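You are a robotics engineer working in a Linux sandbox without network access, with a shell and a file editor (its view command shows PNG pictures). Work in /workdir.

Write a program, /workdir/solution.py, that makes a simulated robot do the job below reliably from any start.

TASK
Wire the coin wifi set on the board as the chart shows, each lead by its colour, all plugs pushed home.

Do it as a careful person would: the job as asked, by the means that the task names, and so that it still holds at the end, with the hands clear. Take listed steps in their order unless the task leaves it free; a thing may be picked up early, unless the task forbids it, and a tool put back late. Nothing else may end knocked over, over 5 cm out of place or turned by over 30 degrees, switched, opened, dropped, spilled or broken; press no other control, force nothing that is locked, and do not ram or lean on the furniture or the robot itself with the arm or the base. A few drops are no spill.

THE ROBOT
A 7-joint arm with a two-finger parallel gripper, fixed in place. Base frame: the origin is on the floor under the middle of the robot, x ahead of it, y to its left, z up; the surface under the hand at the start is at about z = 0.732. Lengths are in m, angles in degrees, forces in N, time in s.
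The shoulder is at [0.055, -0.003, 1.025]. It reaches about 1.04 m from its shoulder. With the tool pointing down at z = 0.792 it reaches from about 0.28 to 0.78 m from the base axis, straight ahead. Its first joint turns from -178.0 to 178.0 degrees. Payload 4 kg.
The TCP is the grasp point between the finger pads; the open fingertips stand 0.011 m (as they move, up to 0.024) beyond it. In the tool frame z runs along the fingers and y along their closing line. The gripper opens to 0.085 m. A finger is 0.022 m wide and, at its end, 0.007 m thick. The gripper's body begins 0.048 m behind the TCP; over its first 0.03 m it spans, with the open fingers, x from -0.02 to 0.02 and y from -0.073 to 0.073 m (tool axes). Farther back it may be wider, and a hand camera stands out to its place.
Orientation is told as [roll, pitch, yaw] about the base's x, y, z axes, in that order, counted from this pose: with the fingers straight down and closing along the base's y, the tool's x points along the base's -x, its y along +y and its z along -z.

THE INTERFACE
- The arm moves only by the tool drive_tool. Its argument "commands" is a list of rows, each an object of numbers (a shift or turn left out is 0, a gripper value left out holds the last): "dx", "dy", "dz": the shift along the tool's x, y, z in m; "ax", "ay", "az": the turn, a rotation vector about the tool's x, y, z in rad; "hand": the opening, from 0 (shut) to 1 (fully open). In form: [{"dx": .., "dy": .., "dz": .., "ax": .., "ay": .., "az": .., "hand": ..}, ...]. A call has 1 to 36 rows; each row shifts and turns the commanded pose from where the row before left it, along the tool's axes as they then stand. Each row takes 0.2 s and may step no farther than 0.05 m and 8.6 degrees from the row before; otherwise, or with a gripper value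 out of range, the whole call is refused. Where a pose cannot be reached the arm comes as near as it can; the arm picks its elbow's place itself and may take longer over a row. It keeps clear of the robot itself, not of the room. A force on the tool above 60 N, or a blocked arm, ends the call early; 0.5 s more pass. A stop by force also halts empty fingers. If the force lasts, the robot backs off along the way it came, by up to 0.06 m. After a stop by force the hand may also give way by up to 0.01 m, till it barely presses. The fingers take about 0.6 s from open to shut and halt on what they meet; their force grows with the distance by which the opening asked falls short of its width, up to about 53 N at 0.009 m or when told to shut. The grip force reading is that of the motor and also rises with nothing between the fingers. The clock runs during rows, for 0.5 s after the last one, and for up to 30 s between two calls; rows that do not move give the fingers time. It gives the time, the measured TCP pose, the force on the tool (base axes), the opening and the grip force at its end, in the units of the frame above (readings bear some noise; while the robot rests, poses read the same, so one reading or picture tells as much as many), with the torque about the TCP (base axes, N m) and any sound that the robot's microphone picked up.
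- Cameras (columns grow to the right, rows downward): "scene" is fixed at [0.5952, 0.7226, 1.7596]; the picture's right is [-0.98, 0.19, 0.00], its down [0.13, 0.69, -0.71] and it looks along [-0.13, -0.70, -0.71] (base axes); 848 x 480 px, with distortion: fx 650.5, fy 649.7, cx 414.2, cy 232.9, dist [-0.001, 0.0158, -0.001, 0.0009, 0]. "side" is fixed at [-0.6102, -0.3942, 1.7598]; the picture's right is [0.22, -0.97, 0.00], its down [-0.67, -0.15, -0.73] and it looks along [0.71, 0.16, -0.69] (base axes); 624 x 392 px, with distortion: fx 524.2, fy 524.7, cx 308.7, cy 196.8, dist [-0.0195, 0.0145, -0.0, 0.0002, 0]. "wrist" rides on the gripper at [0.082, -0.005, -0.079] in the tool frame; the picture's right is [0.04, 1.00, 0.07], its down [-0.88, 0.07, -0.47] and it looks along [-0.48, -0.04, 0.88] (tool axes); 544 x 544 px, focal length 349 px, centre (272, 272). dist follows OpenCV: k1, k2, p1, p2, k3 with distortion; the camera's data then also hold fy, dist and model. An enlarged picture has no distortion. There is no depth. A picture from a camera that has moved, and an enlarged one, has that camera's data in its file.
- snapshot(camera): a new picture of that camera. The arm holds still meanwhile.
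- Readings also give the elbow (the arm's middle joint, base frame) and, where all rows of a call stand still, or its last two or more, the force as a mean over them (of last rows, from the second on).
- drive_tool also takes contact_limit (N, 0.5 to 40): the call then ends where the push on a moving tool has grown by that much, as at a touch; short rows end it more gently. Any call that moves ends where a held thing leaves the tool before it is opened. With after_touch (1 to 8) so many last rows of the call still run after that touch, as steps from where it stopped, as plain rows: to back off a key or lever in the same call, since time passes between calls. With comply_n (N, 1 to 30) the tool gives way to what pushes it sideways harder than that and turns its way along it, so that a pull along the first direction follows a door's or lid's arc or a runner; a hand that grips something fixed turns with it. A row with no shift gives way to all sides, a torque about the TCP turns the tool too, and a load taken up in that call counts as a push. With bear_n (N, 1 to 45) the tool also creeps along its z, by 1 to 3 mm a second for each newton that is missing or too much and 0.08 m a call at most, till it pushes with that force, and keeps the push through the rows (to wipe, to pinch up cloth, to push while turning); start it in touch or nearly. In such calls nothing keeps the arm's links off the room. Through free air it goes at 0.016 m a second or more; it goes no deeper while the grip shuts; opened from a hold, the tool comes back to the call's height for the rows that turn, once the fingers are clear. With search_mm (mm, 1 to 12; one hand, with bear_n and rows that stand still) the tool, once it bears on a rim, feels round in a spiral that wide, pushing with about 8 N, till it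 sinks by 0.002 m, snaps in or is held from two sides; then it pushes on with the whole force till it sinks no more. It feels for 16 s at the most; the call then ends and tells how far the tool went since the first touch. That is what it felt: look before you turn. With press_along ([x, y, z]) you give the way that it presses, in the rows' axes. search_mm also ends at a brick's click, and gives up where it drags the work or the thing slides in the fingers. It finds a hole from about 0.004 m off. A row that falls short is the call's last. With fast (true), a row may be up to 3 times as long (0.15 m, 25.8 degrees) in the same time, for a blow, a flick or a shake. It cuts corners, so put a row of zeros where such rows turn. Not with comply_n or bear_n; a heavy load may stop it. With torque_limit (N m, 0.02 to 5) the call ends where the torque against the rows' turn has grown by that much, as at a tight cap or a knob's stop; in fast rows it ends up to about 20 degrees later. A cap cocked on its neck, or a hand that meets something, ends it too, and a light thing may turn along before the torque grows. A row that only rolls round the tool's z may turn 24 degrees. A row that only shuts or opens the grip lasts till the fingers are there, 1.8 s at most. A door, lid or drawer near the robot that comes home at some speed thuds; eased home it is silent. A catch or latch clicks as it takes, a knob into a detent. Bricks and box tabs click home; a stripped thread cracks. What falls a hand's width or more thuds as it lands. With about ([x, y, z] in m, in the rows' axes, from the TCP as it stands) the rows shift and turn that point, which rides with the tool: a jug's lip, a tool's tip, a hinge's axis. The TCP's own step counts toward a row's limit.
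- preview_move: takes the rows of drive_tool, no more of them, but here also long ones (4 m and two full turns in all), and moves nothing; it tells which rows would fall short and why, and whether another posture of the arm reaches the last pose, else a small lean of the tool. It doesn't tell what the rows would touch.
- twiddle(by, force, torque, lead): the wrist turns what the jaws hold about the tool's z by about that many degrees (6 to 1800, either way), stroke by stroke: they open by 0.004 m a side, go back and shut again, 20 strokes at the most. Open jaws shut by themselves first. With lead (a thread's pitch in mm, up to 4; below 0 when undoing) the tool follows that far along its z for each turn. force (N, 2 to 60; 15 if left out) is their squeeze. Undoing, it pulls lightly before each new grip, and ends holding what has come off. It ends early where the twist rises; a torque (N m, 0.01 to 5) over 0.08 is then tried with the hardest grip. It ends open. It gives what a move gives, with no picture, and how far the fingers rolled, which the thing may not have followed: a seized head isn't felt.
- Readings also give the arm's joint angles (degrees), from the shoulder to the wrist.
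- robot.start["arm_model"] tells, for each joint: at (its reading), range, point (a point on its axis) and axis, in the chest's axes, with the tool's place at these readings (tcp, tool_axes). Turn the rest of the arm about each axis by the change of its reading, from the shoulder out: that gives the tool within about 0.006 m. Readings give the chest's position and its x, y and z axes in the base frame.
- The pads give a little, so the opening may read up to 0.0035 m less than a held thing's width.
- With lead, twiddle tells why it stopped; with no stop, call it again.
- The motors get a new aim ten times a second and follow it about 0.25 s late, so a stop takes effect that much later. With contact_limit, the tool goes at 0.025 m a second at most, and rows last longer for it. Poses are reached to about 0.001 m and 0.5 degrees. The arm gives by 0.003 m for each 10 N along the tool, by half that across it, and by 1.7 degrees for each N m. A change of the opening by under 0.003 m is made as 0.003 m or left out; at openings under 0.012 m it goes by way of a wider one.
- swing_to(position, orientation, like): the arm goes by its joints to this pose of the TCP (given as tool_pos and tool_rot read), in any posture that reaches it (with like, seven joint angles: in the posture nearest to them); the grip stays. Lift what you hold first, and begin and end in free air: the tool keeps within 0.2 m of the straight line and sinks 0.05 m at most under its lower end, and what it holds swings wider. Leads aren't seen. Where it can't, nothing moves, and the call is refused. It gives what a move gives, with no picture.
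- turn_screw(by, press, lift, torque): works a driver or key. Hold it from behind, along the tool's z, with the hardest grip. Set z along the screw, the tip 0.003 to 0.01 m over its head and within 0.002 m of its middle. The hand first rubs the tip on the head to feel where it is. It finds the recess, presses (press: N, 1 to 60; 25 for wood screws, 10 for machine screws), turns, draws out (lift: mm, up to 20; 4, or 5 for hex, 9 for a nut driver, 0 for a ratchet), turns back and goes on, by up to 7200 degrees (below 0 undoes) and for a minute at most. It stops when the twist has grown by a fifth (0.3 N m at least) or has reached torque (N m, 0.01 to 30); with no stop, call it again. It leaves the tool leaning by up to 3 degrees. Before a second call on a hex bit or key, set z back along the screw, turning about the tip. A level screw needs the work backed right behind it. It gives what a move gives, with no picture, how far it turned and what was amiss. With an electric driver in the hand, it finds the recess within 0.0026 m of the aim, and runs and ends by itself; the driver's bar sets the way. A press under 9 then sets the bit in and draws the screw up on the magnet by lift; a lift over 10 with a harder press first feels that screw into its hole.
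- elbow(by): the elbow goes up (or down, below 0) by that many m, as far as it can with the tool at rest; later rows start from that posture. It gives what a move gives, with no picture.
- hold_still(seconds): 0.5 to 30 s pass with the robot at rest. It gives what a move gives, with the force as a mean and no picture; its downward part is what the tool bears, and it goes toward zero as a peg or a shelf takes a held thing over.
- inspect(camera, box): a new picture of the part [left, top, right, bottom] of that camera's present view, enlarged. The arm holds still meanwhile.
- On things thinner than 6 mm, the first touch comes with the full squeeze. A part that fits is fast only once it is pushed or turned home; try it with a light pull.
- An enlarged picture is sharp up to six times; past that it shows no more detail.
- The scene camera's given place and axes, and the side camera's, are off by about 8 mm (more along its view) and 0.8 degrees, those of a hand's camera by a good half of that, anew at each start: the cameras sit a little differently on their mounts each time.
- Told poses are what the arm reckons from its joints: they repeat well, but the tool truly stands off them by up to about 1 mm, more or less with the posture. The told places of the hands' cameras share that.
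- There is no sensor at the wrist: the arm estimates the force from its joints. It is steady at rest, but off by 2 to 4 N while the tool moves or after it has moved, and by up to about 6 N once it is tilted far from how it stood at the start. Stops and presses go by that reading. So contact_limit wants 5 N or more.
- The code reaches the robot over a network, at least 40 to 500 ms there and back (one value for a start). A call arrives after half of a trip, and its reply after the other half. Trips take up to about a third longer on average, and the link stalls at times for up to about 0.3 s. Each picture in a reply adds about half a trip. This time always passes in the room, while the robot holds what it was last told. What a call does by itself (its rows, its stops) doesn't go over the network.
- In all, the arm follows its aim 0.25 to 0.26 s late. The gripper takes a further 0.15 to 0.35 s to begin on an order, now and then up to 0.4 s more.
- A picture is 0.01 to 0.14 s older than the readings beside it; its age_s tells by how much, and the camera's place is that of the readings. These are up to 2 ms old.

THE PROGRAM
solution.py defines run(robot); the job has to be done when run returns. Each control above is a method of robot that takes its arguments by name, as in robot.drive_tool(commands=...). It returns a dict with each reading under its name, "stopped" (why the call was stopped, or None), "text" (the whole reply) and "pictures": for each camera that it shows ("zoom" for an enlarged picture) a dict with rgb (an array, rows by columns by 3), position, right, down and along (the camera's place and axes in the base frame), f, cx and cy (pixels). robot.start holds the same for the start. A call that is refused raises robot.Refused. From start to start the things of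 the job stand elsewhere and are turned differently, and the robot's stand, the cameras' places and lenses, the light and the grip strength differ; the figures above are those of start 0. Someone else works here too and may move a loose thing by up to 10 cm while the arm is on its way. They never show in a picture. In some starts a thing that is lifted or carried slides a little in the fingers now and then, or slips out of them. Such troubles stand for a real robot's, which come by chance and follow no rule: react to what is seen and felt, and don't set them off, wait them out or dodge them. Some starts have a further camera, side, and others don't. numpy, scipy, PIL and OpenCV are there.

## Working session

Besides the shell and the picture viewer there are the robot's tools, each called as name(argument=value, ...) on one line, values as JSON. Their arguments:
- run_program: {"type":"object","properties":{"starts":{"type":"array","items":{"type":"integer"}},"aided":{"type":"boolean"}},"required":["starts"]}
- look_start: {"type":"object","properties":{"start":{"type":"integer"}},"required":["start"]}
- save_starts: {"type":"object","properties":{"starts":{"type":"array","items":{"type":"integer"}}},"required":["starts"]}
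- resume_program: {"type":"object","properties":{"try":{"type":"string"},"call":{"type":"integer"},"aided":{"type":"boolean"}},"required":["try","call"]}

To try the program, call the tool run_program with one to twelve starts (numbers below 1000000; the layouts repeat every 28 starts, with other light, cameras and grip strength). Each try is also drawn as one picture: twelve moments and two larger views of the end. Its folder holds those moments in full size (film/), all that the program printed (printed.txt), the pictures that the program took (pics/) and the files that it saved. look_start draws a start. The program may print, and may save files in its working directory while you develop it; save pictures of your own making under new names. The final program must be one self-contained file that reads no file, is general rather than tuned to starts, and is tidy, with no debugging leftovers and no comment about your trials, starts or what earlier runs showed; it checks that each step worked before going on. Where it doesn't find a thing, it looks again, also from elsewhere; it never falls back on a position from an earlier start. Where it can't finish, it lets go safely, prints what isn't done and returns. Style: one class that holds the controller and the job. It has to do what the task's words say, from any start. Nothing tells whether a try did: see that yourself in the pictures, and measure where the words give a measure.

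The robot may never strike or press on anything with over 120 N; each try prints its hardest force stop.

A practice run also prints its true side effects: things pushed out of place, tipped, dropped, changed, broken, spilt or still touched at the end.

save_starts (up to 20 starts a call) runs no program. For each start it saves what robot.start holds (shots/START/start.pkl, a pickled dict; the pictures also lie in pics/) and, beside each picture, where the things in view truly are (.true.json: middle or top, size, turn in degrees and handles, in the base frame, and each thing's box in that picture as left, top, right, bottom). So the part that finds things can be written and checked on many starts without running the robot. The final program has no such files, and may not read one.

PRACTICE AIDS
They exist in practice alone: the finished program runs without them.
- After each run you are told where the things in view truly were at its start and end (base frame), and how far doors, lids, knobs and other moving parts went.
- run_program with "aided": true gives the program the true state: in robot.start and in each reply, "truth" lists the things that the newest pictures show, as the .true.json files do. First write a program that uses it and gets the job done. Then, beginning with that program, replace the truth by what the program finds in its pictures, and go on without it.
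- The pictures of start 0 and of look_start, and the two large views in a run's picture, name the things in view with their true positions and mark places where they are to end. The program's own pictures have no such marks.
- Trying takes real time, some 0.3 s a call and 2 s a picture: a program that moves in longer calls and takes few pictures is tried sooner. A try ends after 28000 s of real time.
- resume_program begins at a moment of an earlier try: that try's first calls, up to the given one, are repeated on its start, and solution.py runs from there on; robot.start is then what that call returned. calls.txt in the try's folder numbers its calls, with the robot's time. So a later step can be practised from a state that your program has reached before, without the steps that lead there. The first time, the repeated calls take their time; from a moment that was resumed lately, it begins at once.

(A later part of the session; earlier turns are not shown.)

View /workdir/pics/m2.png

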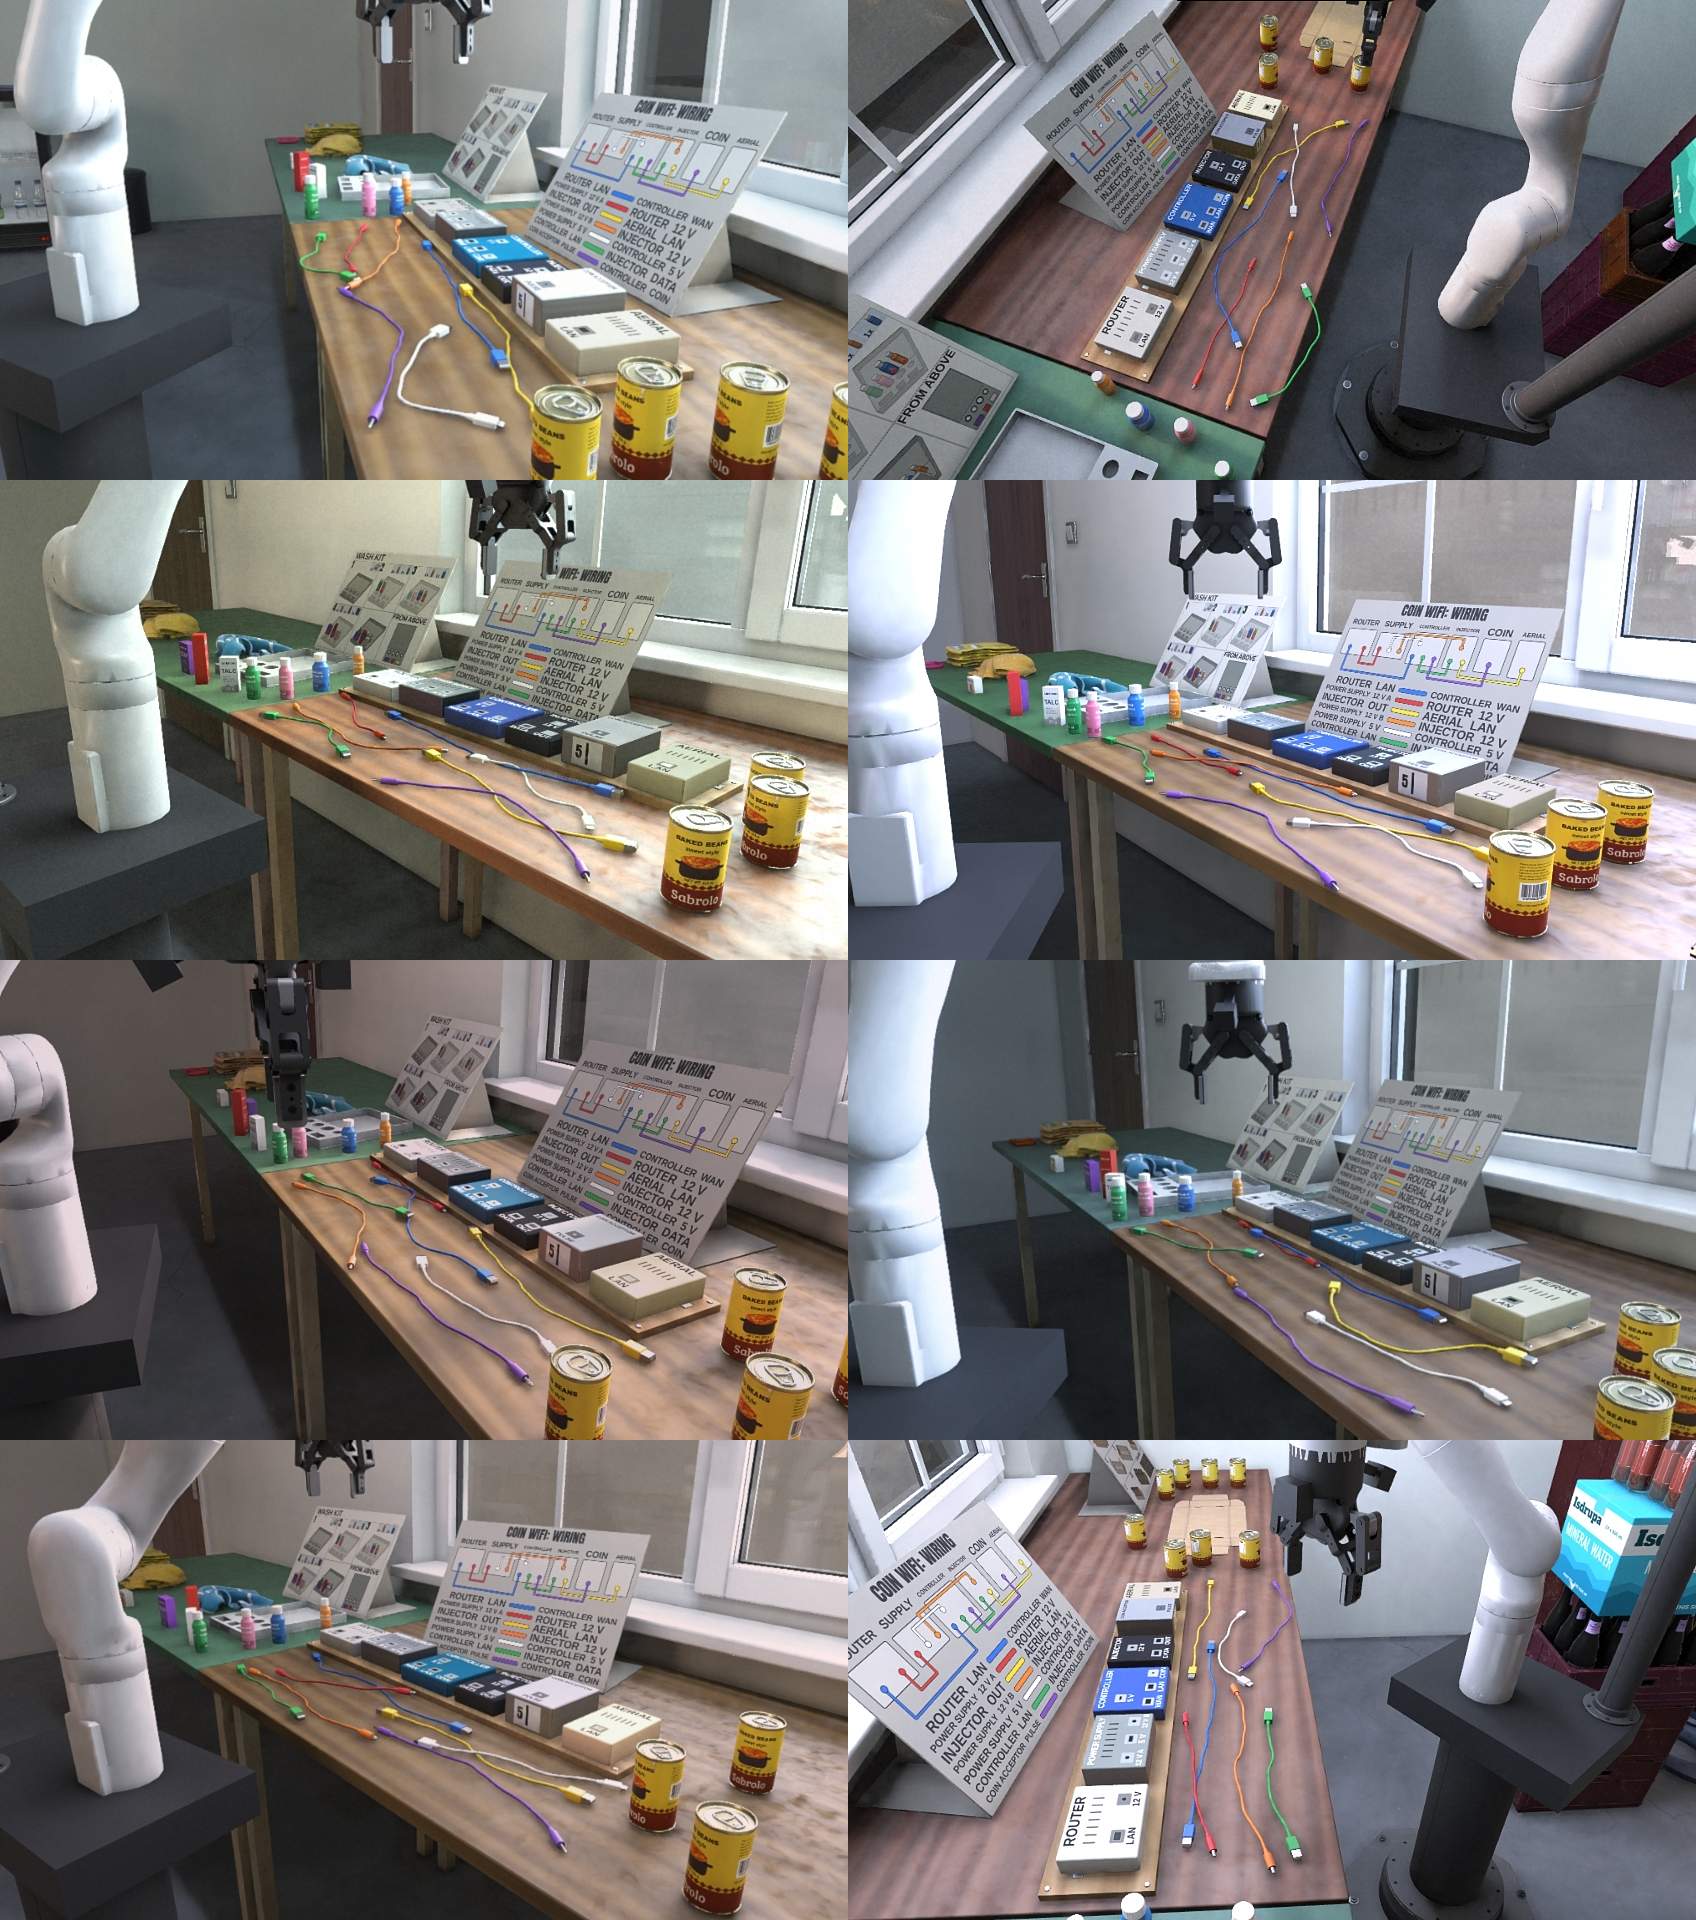

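View /workdir/pics/m3.png

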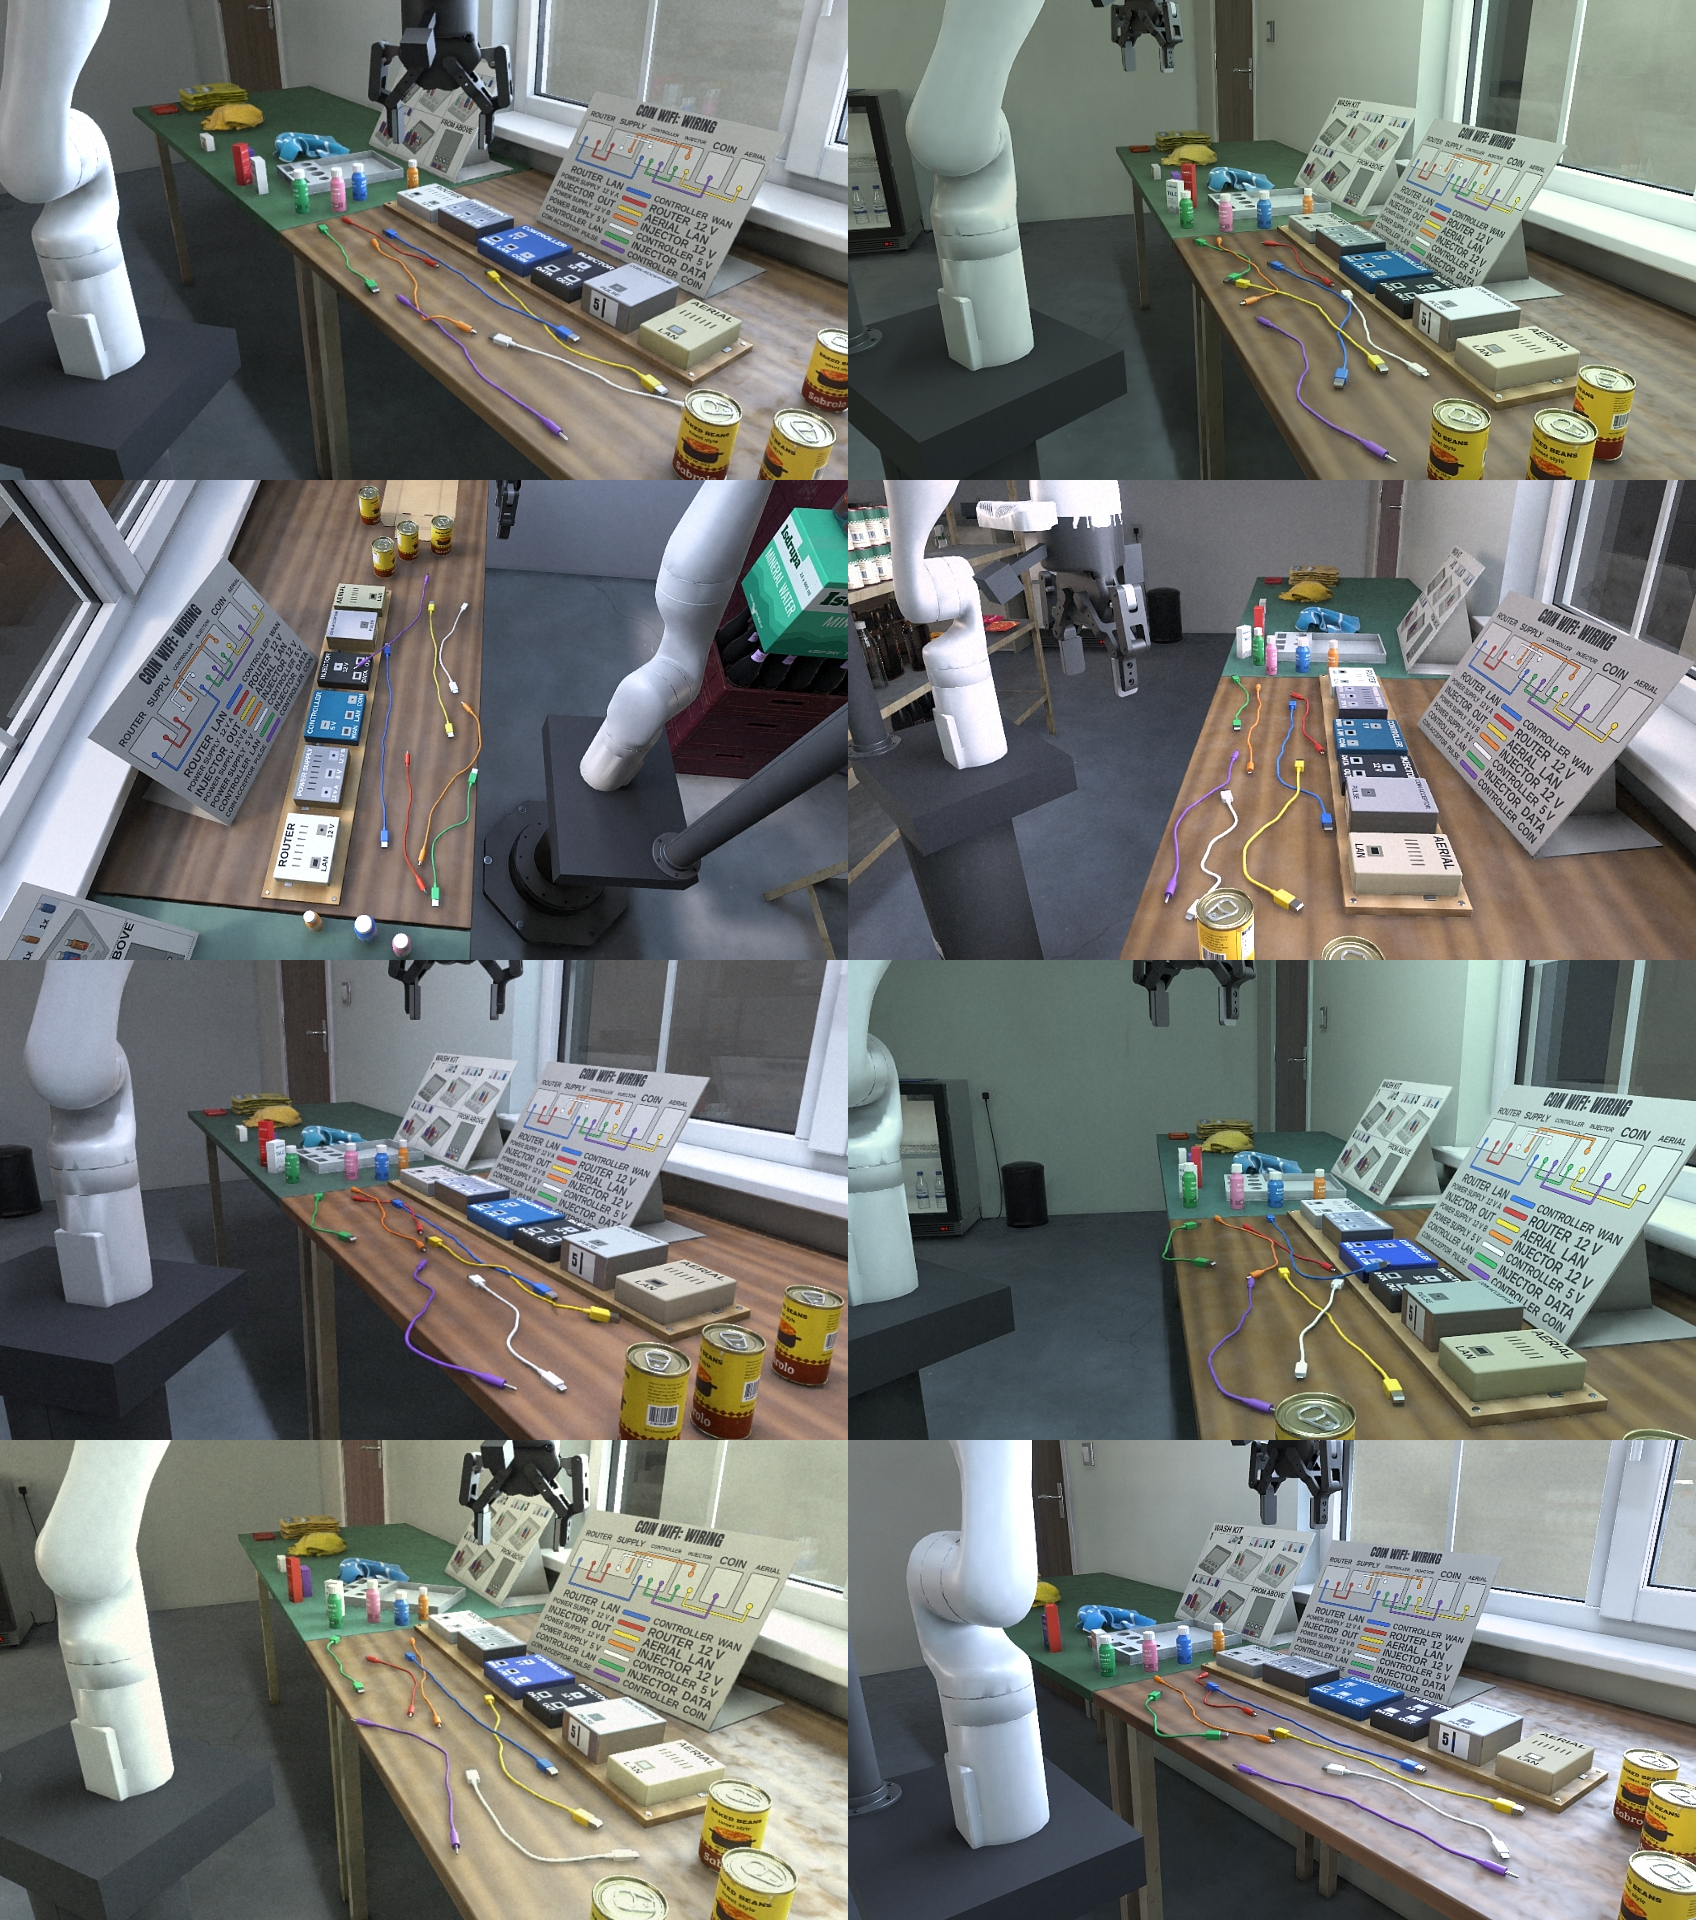

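```bash
mkdir -p /workdir/dev; cd /workdir; cat > dev/base.py <<'EOF'
import numpy as np, cv2, pickle, time
from scipy.spatial.transform import Rotation as Rot
R0=np.diag([-1.,1.,-1.])
def unit(v):
    v=np.asarray(v,float); return v/np.linalg.norm(v)
def rv(v): return Rot.from_rotvec(np.asarray(v,float)).as_matrix()
def Rz(deg): return rv([0,0,np.radians(deg)])
class B:
    def __init__(s,robot):
        s.r=robot; s.n=0; s.take(robot.start); s.log=[]
    def take(s,o):
        s.o=o
        if 'tool_pos' in o:
            s.p=np.array(o['tool_pos']); s.R=Rot.from_euler('xyz',o['tool_rot'],degrees=True).as_matrix()@R0
        return o
    def rows(s,p,R,step=0.04,ang=8,p0=None,Rs=None,hand=None):
        p0=s.p if p0 is None else p0; Rs=s.R if Rs is None else Rs
        w=Rot.from_matrix(Rs.T@R).as_rotvec()
        n=max(1,int(np.ceil(max(np.linalg.norm(p-p0)/step,np.degrees(np.linalg.norm(w))/ang))))
        out=[]
        for i in range(n):
            Ri=Rs@rv(w*i/n); d=Ri.T@(p-p0)/n
            row=dict(dx=d[0],dy=d[1],dz=d[2],ax=w[0]/n,ay=w[1]/n,az=w[2]/n)
            if hand is not None: row['hand']=hand
            out.append({k:float(v) for k,v in row.items()})
        return out
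    def go(s,p,R,hand=None,step=0.04,ang=8,**kw):
        rows=s.rows(np.asarray(p,float),R,step,ang,hand=hand)
        for i in range(0,len(rows),36):
            o=s.take(s.r.drive_tool(commands=rows[i:i+36],**kw))
            if o['stopped']: print('stopped',o['stopped']); break
        return o
    def swing(s,p,R,like=None):
        e=Rot.from_matrix(R@R0.T).as_euler('xyz',degrees=True)
        kw={} if like is None else dict(like=list(like))
        return s.take(s.r.swing_to(position=[float(x) for x in p],orientation=[float(x) for x in e],**kw))
    def save(s,name,pic):
        d={k:pic[k] for k in pic}; d['p']=s.p; d['R']=s.R
        pickle.dump(d,open(f'{name}.pkl','wb'))
        cv2.imwrite(f'{name}.png',pic['rgb'][:,:,::-1])
    def snap(s,name,cam='wrist'):
        o=s.r.snapshot(camera=cam); pic=o['pictures'][cam]; s.save(name,pic); return pic
    def zoom(s,name,box,cam='wrist'):
        o=s.r.inspect(camera=cam,box=[int(b) for b in box]); pic=o['pictures']['zoom']; s.save(name,pic); return pic
def ray(c,u,v):
    return unit(c['along']+c['right']*(u-c['cx'])/c['f']+c['down']*(v-c['cy'])/c.get('fy',c['f']))
def onz(c,u,v,z):
    d=ray(c,u,v); return c['position']+d*(z-c['position'][2])/d[2]
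def proj(c,P):
    d=np.asarray(P)-c['position']; z=d@c['along']
    return np.stack([c['cx']+c['f']*(d@c['right'])/z,c['cy']+c.get('fy',c['f'])*(d@c['down'])/z],-1)
EOF
cat > dev/e1.py <<'EOF'
def run(robot):
    b=B(robot)
    sc=robot.start['pictures']['scene']; w=robot.start['pictures']['wrist']
    Rc=b.R.T@np.stack([w['right'],w['down'],w['along']],1); pc=b.R.T@(w['position']-b.p)
    print(Rc,pc)
    devs=[onz(sc,u,v,0.775) for u,v in [(268,318),(304,262),(334,221),(358,188),(378,157),(395,134)]]
    print(devs)
    u=unit(devs[-1]-devs[0]); n=np.cross([0,0,1],u)
    yaw=np.degrees(np.arctan2(n[1],n[0])); print(yaw)
    R=Rz(yaw)@rv([0,np.radians(15),0])@R0
    for i,d in enumerate(devs):
        t=time.time()
        cam=d-R@Rc[:,2]*0.2
        o=b.go(cam-R@pc,R)
        print(o['text'], list(o['pictures']), time.time()-t, cam-R@pc)
        if i==0: print(o.get('truth'))
        t=time.time()
        b.snap(f'd{i}')
        print(time.time()-t); t=time.time()
        z=b.zoom(f'z{i}',[272-110,272-110,272+110,272+110])
        print(time.time()-t, z['rgb'].shape, {k:v for k,v in z.items() if k!='rgb'})
    T=robot.start['truth']
    print(T)
    P=[t for t in T if 'plug' in t['name']]
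    pts=[(t['name'].split()[0],np.array(t['centre'])) for t in P]
    pts+=[('green',onz(sc,354,373,0.738)),('green',onz(sc,449,298,0.738)),('purple',onz(sc,432,247,0.738)),('purple',onz(sc,487,160,0.738))]
    for i,(nm,d) in enumerate(pts):
        cam=d-R@Rc[:,2]*0.21
        o=b.go(cam-R@pc,R)
        o=robot.inspect(camera='wrist',box=[272-55,272-55,272+55,272+55])
        b.save(f'p{i}_{nm}',o['pictures']['zoom'])
        print(nm,[ (t['name'],t['centre']) for t in o.get('truth',[])])
    print(o['text'])
    b.snap('sc','scene')
EOF
cat dev/base.py dev/e1.py > solution.py
```

```text
(no output)
```

run_program(starts=[0], aided=true)

```text
start 0: the program ran to its end; ended at 67 s after 47 calls; force stops 0; side effects: none; picture: runs/003_start0/film.png
truly, at the start (base frame, m): blue lead middle [0.397, -0.276, 0.735]; blue plug middle [0.537, -0.098, 0.742], turned -39.0 degrees; blue plug middle [0.254, -0.453, 0.738], turned 144.0 degrees; red lead middle [0.546, -0.087, 0.735]; red plug middle [0.635, 0.01, 0.738], turned -42.0 degrees; red plug middle [0.458, -0.184, 0.738], turned 138.0 degrees; yellow lead middle [0.318, -0.443, 0.736]; yellow plug middle [0.33, -0.278, 0.739], turned 24.0 degrees; yellow plug middle [0.254, -0.607, 0.738], turned 159.0 degrees; orange lead middle [0.436, -0.097, 0.735]; orange plug middle [0.552, 0.038, 0.738], turned -29.0 degrees; orange plug middle [0.366, -0.248, 0.738], turned -178.0 degrees; white lead middle [0.172, -0.357, 0.735]; white plug middle [0.282, -0.297, 0.737], turned -88.0 degrees; white plug middle [0.102, -0.462, 0.736], turned 155.0 degrees; green lead middle [0.427, 0.016, 0.735]
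truly, at the end (base frame, m): blue lead middle [0.397, -0.276, 0.735]; blue plug middle [0.537, -0.098, 0.742], turned -39.0 degrees; blue plug middle [0.254, -0.453, 0.738], turned 144.0 degrees; red lead middle [0.546, -0.087, 0.735]; red plug middle [0.635, 0.01, 0.738], turned -42.0 degrees; red plug middle [0.458, -0.184, 0.738], turned 138.0 degrees; yellow lead middle [0.318, -0.443, 0.736]; yellow plug middle [0.33, -0.278, 0.739], turned 24.0 degrees; yellow plug middle [0.254, -0.607, 0.738], turned 159.0 degrees; orange lead middle [0.436, -0.097, 0.735]; orange plug middle [0.552, 0.038, 0.738], turned -29.0 degrees; orange plug middle [0.366, -0.248, 0.738], turned -178.0 degrees; white lead middle [0.172, -0.357, 0.735]; white plug middle [0.282, -0.297, 0.737], turned -88.0 degrees; white plug middle [0.102, -0.462, 0.736], turned 155.0 degrees; green lead middle [0.427, 0.016, 0.735]
4, -0.453, 0.738]), ('red lead', [0.546, -0.087, 0.735]), ('red plug', [0.635, 0.01, 0.738]), ('red plug', [0.458, -0.184, 0.738]), ('yellow lead', [0.318, -0.443, 0.736]), ('yellow plug', [0.33, -0.278, 0.739]), ('yellow plug', [0.254, -0.607, 0.738]), ('orange lead', [0.436, -0.097, 0.735]), ('orange plug', [0.552, 0.038, 0.738]), ('orange plug', [0.366, -0.248, 0.738]), ('white lead', [0.172, -0.357, 0.735]), ('white plug', [0.282, -0.297, 0.737]), ('white plug', [0.102, -0.462, 0.736]), ('green lead', [0.427, 0.016, 0.735])]
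green [('blue lead', [0.397, -0.276, 0.735]), ('blue plug', [0.537, -0.098, 0.742]), ('blue plug', [0.254, -0.453, 0.738]), ('red lead', [0.546, -0.087, 0.735]), ('red plug', [0.635, 0.01, 0.738]), ('red plug', [0.458, -0.184, 0.738]), ('yellow lead', [0.318, -0.443, 0.736]), ('yellow plug', [0.33, -0.278, 0.739]), ('yellow plug', [0.254, -0.607, 0.738]), ('orange lead', [0.436, -0.097, 0.735]), ('orange plug', [0.552, 0.038, 0.738]), ('orange plug', [0.366, -0.248, 0.738]), ('white lead', [0.172, -0.357, 0.735]), ('white plug', [0.282, -0.297, 0.737]), ('white plug', [0.102, -0.462, 0.736]), ('green lead', [0.427, 0.016, 0.735])]
purple [('blue lead', [0.397, -0.276, 0.735]), ('blue plug', [0.537, -0.098, 0.742]), ('blue plug', [0.254, -0.453, 0.738]), ('red lead', [0.546, -0.087, 0.735]), ('red plug', [0.635, 0.01, 0.738]), ('red plug', [0.458, -0.184, 0.738]), ('yellow lead', [0.318, -0.443, 0.736]), ('yellow plug', [0.33, -0.278, 0.739]), ('yellow plug', [0.254, -0.607, 0.738]), ('orange lead', [0.436, -0.097, 0.735]), ('orange plug', [0.552, 0.038, 0.738]), ('orange plug', [0.366, -0.248, 0.738]), ('white lead', [0.172, -0.357, 0.735]), ('white plug', [0.282, -0.297, 0.737]), ('white plug', [0.102, -0.462, 0.736]), ('green lead', [0.427, 0.016, 0.735])]
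purple [('blue lead', [0.397, -0.276, 0.735]), ('blue plug', [0.537, -0.098, 0.742]), ('blue plug', [0.254, -0.453, 0.738]), ('red lead', [0.546, -0.087, 0.735]), ('red plug', [0.635, 0.01, 0.738]), ('red plug', [0.458, -0.184, 0.738]), ('yellow lead', [0.318, -0.443, 0.736]), ('yellow plug', [0.33, -0.278, 0.739]), ('yellow plug', [0.254, -0.607, 0.738]), ('orange lead', [0.436, -0.097, 0.735]), ('orange plug', [0.552, 0.038, 0.738]), ('orange plug', [0.366, -0.248, 0.738]), ('white lead', [0.172, -0.357, 0.735]), ('white plug', [0.282, -0.297, 0.737]), ('white plug', [0.102, -0.462, 0.736]), ('green lead', [0.427, 0.016, 0.735])]
4.94 times; it has an f, cx and cy of its own
```

```bash
cd /workdir; ls runs/003_start0 runs/003_start0/pics | head -90; head -c 5000 runs/003_start0/printed.txt | cut -c1-600; head -20 runs/003_start0/calls.txt | cut -c1-200
```

```text
runs/003_start0:
calls.txt
d0.pkl
d0.png
d1.pkl
d1.png
d2.pkl
d2.png
d3.pkl
d3.png
d4.pkl
d4.png
d5.pkl
d5.png
film
film.png
p0_blue.pkl
p0_blue.png
p10_green.pkl
p10_green.png
p11_green.pkl
p11_green.png
p12_purple.pkl
p12_purple.png
p13_purple.pkl
p13_purple.png
p1_blue.pkl
p1_blue.png
p2_red.pkl
p2_red.png
p3_red.pkl
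p3_red.png
p4_yellow.pkl
p4_yellow.png
p5_yellow.pkl
p5_yellow.png
p6_orange.pkl
p6_orange.png
p7_orange.pkl
p7_orange.png
p8_white.pkl
p8_white.png
p9_white.pkl
p9_white.png
pics
printed.txt
sc.pkl
sc.png
solution.py
z0.pkl
z0.png
z1.pkl
z1.png
z2.pkl
z2.png
z3.pkl
z3.png
z4.pkl
z4.png
z5.pkl
z5.png

runs/003_start0/pics:
000_scene.json
000_scene.png
000_side.json
000_side.png
000_wrist.json
000_wrist.png
002_wrist.json
002_wrist.png
003_zoom.json
003_zoom.png
006_wrist.json
006_wrist.png
007_zoom.json
007_zoom.png
009_wrist.json
009_wrist.png
010_zoom.json
010_zoom.png
013_wrist.json
013_wrist.png
014_zoom.json
014_zoom.png
016_wrist.json
016_wrist.png
017_zoom.json
017_zoom.png
020_wrist.json
[[ 0.04586963 -0.87709808 -0.4783473 ]
 [ 0.99625111  0.07520127 -0.04243157]
 [ 0.07328138 -0.47460187  0.8772116 ]] [ 0.08275471 -0.00518141 -0.07833563]
[array([ 0.72450315, -0.07657692,  0.775     ]), array([ 0.64734117, -0.20868322,  0.775     ]), array([ 0.57438847, -0.3186921 ,  0.775     ]), array([ 0.50877812, -0.41819247,  0.775     ]), array([ 0.44630915, -0.5233124 ,  0.775     ]), array([ 0.39001132, -0.60796694,  0.775     ])]
-32.18901031995491
time: 4.5
tool_pos: [0.671, -0.1249, 0.8957]
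tool_rot: [0.5, 12.4, -26.9]
wrist_force: [-1.3, -0.6, 0.2]
wrist_torque: [-0.05, -0.09, -0.16]
gripper_width: 0.0853
grasp_force: 0.1
joint angles: [2.0, 73.9, 88.3, 32.8, -79.1, 115.0, -175.1]
elbow: [0.4659, 0.003, 1.1358]
out of reach, approached as far as the arm can: row 13 (row 13: joint 7 at its end (1 is at the shoulder); short by 0.017 m and 1.0 degrees)
joints allow a turn about the tool's z of: [0.0, -350.0]
chest position: [-0.0002, -0.0001, 1.0249]
chest axes: [[1.0, 0.0, 0.0], [0.0, 1.0, 0.0], [0.0, 0.0, 1.0]] [] 2.443192481994629 [ 0.74249686 -0.07175328  0.87214044]
[{'name': 'blue lead', 'centre': [0.397, -0.276, 0.735], 'corners': [[0.525, -0.114, 0.741], [0.525, -0.114, 0.741], [0.266, -0.436, 0.738], [0.266, -0.436, 0.738]], 'top_z': 0.741}, {'name': 'blue plug', 'centre': [0.537, -0.098, 0.742], 'size': [0.015, 0.012, 0.044], 'yaw': -39.0, 'tilt': 92, 'foot_top_z': [0.734, 0.75]}, {'name': 'blue plug', 'centre': [0.254, -0.453, 0.738], 'size': [0.015, 0.012, 0.044], 'yaw': 144.0, 'tilt': 90, 'foot_top_z': [0.732, 0.744]}, {'name': 'red lead', 'centre': [0.546, -0.087, 0.735], 'corners': [[0.623, -0.003, 0.738], [0.623, -0.003, 0.738], [0.47, -0.171, 
0.594048023223877
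0.5320706367492676 (544, 544, 3) {'position': array([ 0.6113, -0.1019,  0.9903]), 'right': array([ 0.3988,  0.9156, -0.0524]), 'down': array([ 0.8871, -0.3706,  0.2753]), 'along': array([ 0.2327, -0.1562, -0.9599]), 'f': 862.9, 'cx': 272.0, 'cy': 272.0, 'age_s': 0.072}
time: 6.7
tool_pos: [0.6669, -0.1514, 0.8878]
tool_rot: [0.4, 13.0, -28.4]
wrist_force: [-0.7, 0.1, 1.2]
wrist_torque: [-0.12, -0.05, -0.18]
gripper_width: 0.0853
grasp_force: 0.0
joint angles: [-1.1, 76.5, 95.7, 31.0, -87.1, 117.4, -175.2]
elbow: [0.4701, -0.02, 1.1171]
out of reach, approached as far as the arm can: row 2 (row 2: joint 6, 7 at its end (1 is at the shoulder); short by 0.027 m and 2.0 degrees)
joints allow a turn about the tool's z of: [0.0, -350.0]
chest position: [-0.0002, -0.0001, 1.0249]
chest axes: [[1.0, 0.0, 0.0], [0.0, 1.0, 0.0], [0.0, 0.0, 1.0]] [] 0.8768868446350098 [ 0.66533488 -0.20385959  0.87214044]
0.4768831729888916
0.49407291412353516 (544, 544, 3) {'position': array([ 0.609 , -0.1265,  0.9825]), 'right': array([ 0.4216,  0.9052, -0.0546]), 'down': array([ 0.8798, -0.3937,  0.2664]), 'along': array([ 0.2195, -0.1603, -0.9623]), 'f': 862.9, 'cx': 272.0, 'cy': 272.0, 'age_s': 0.072}
time: 9.4
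tool_pos: [0.5919, -0.3133, 0.8712]
tool_rot: [0.3, 15.1, -32.0]
wrist_force: [-1.0, -0.3, 1.0]
wrist_torque: [-0.02, 0.05, -0.16]
gripper_width: 
1 4.5 s drive_tool
2 4.8 s snapshot
3 5.2 s inspect
4 6.7 s drive_tool
5 7.0 s snapshot
6 7.5 s inspect
7 9.4 s drive_tool
8 9.7 s snapshot
9 10.2 s inspect
10 11.7 s drive_tool
11 12.0 s snapshot
12 12.4 s inspect
13 15.4 s drive_tool
14 15.7 s snapshot
15 16.1 s inspect
16 17.7 s drive_tool
17 18.0 s snapshot
18 18.5 s inspect
19 22.5 s drive_tool
20 22.8 s inspect
```

```bash
cd /workdir; cat > dev/mont.py <<'EOF'
import sys, cv2, numpy as np, os
def mont(files,out,cols=3,size=None):
    ims=[cv2.imread(f) if isinstance(f,str) else f for f in files]
    if size is None: size=ims[0].shape[1]
    h=max(int(round(i.shape[0]*size/i.shape[1])) for i in ims)
    R=[]
    for f,i in zip(files,ims):
        i=cv2.resize(i,(size,int(round(i.shape[0]*size/i.shape[1]))),interpolation=cv2.INTER_AREA if size<i.shape[1] else cv2.INTER_CUBIC)
        c=np.zeros((h,size,3),np.uint8); c[:i.shape[0]]=i
        if isinstance(f,str):
            cv2.putText(c,os.path.basename(f)[:-4],(4,14),0,0.5,(0,0,0),3); cv2.putText(c,os.path.basename(f)[:-4],(4,14),0,0.5,(0,255,255),1)
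        R.append(c)
    while len(R)%cols: R.append(np.zeros_like(R[0]))
    cv2.imwrite(out,np.vstack([np.hstack(R[i:i+cols]) for i in range(0,len(R),cols)]))
if __name__=='__main__':
    mont(sys.argv[4:],sys.argv[1],int(sys.argv[2]),int(sys.argv[3]))
EOF
cd runs/003_start0; python3 ../../dev/mont.py ../../pics/a.png 3 544 d?.png;  python3 ../../dev/mont.py ../../pics/b.png 3 544 z?.png; python3 ../../dev/mont.py ../../pics/c.png 5 380 p?_*.png p1?_*.png
```

```text
(no output)
```

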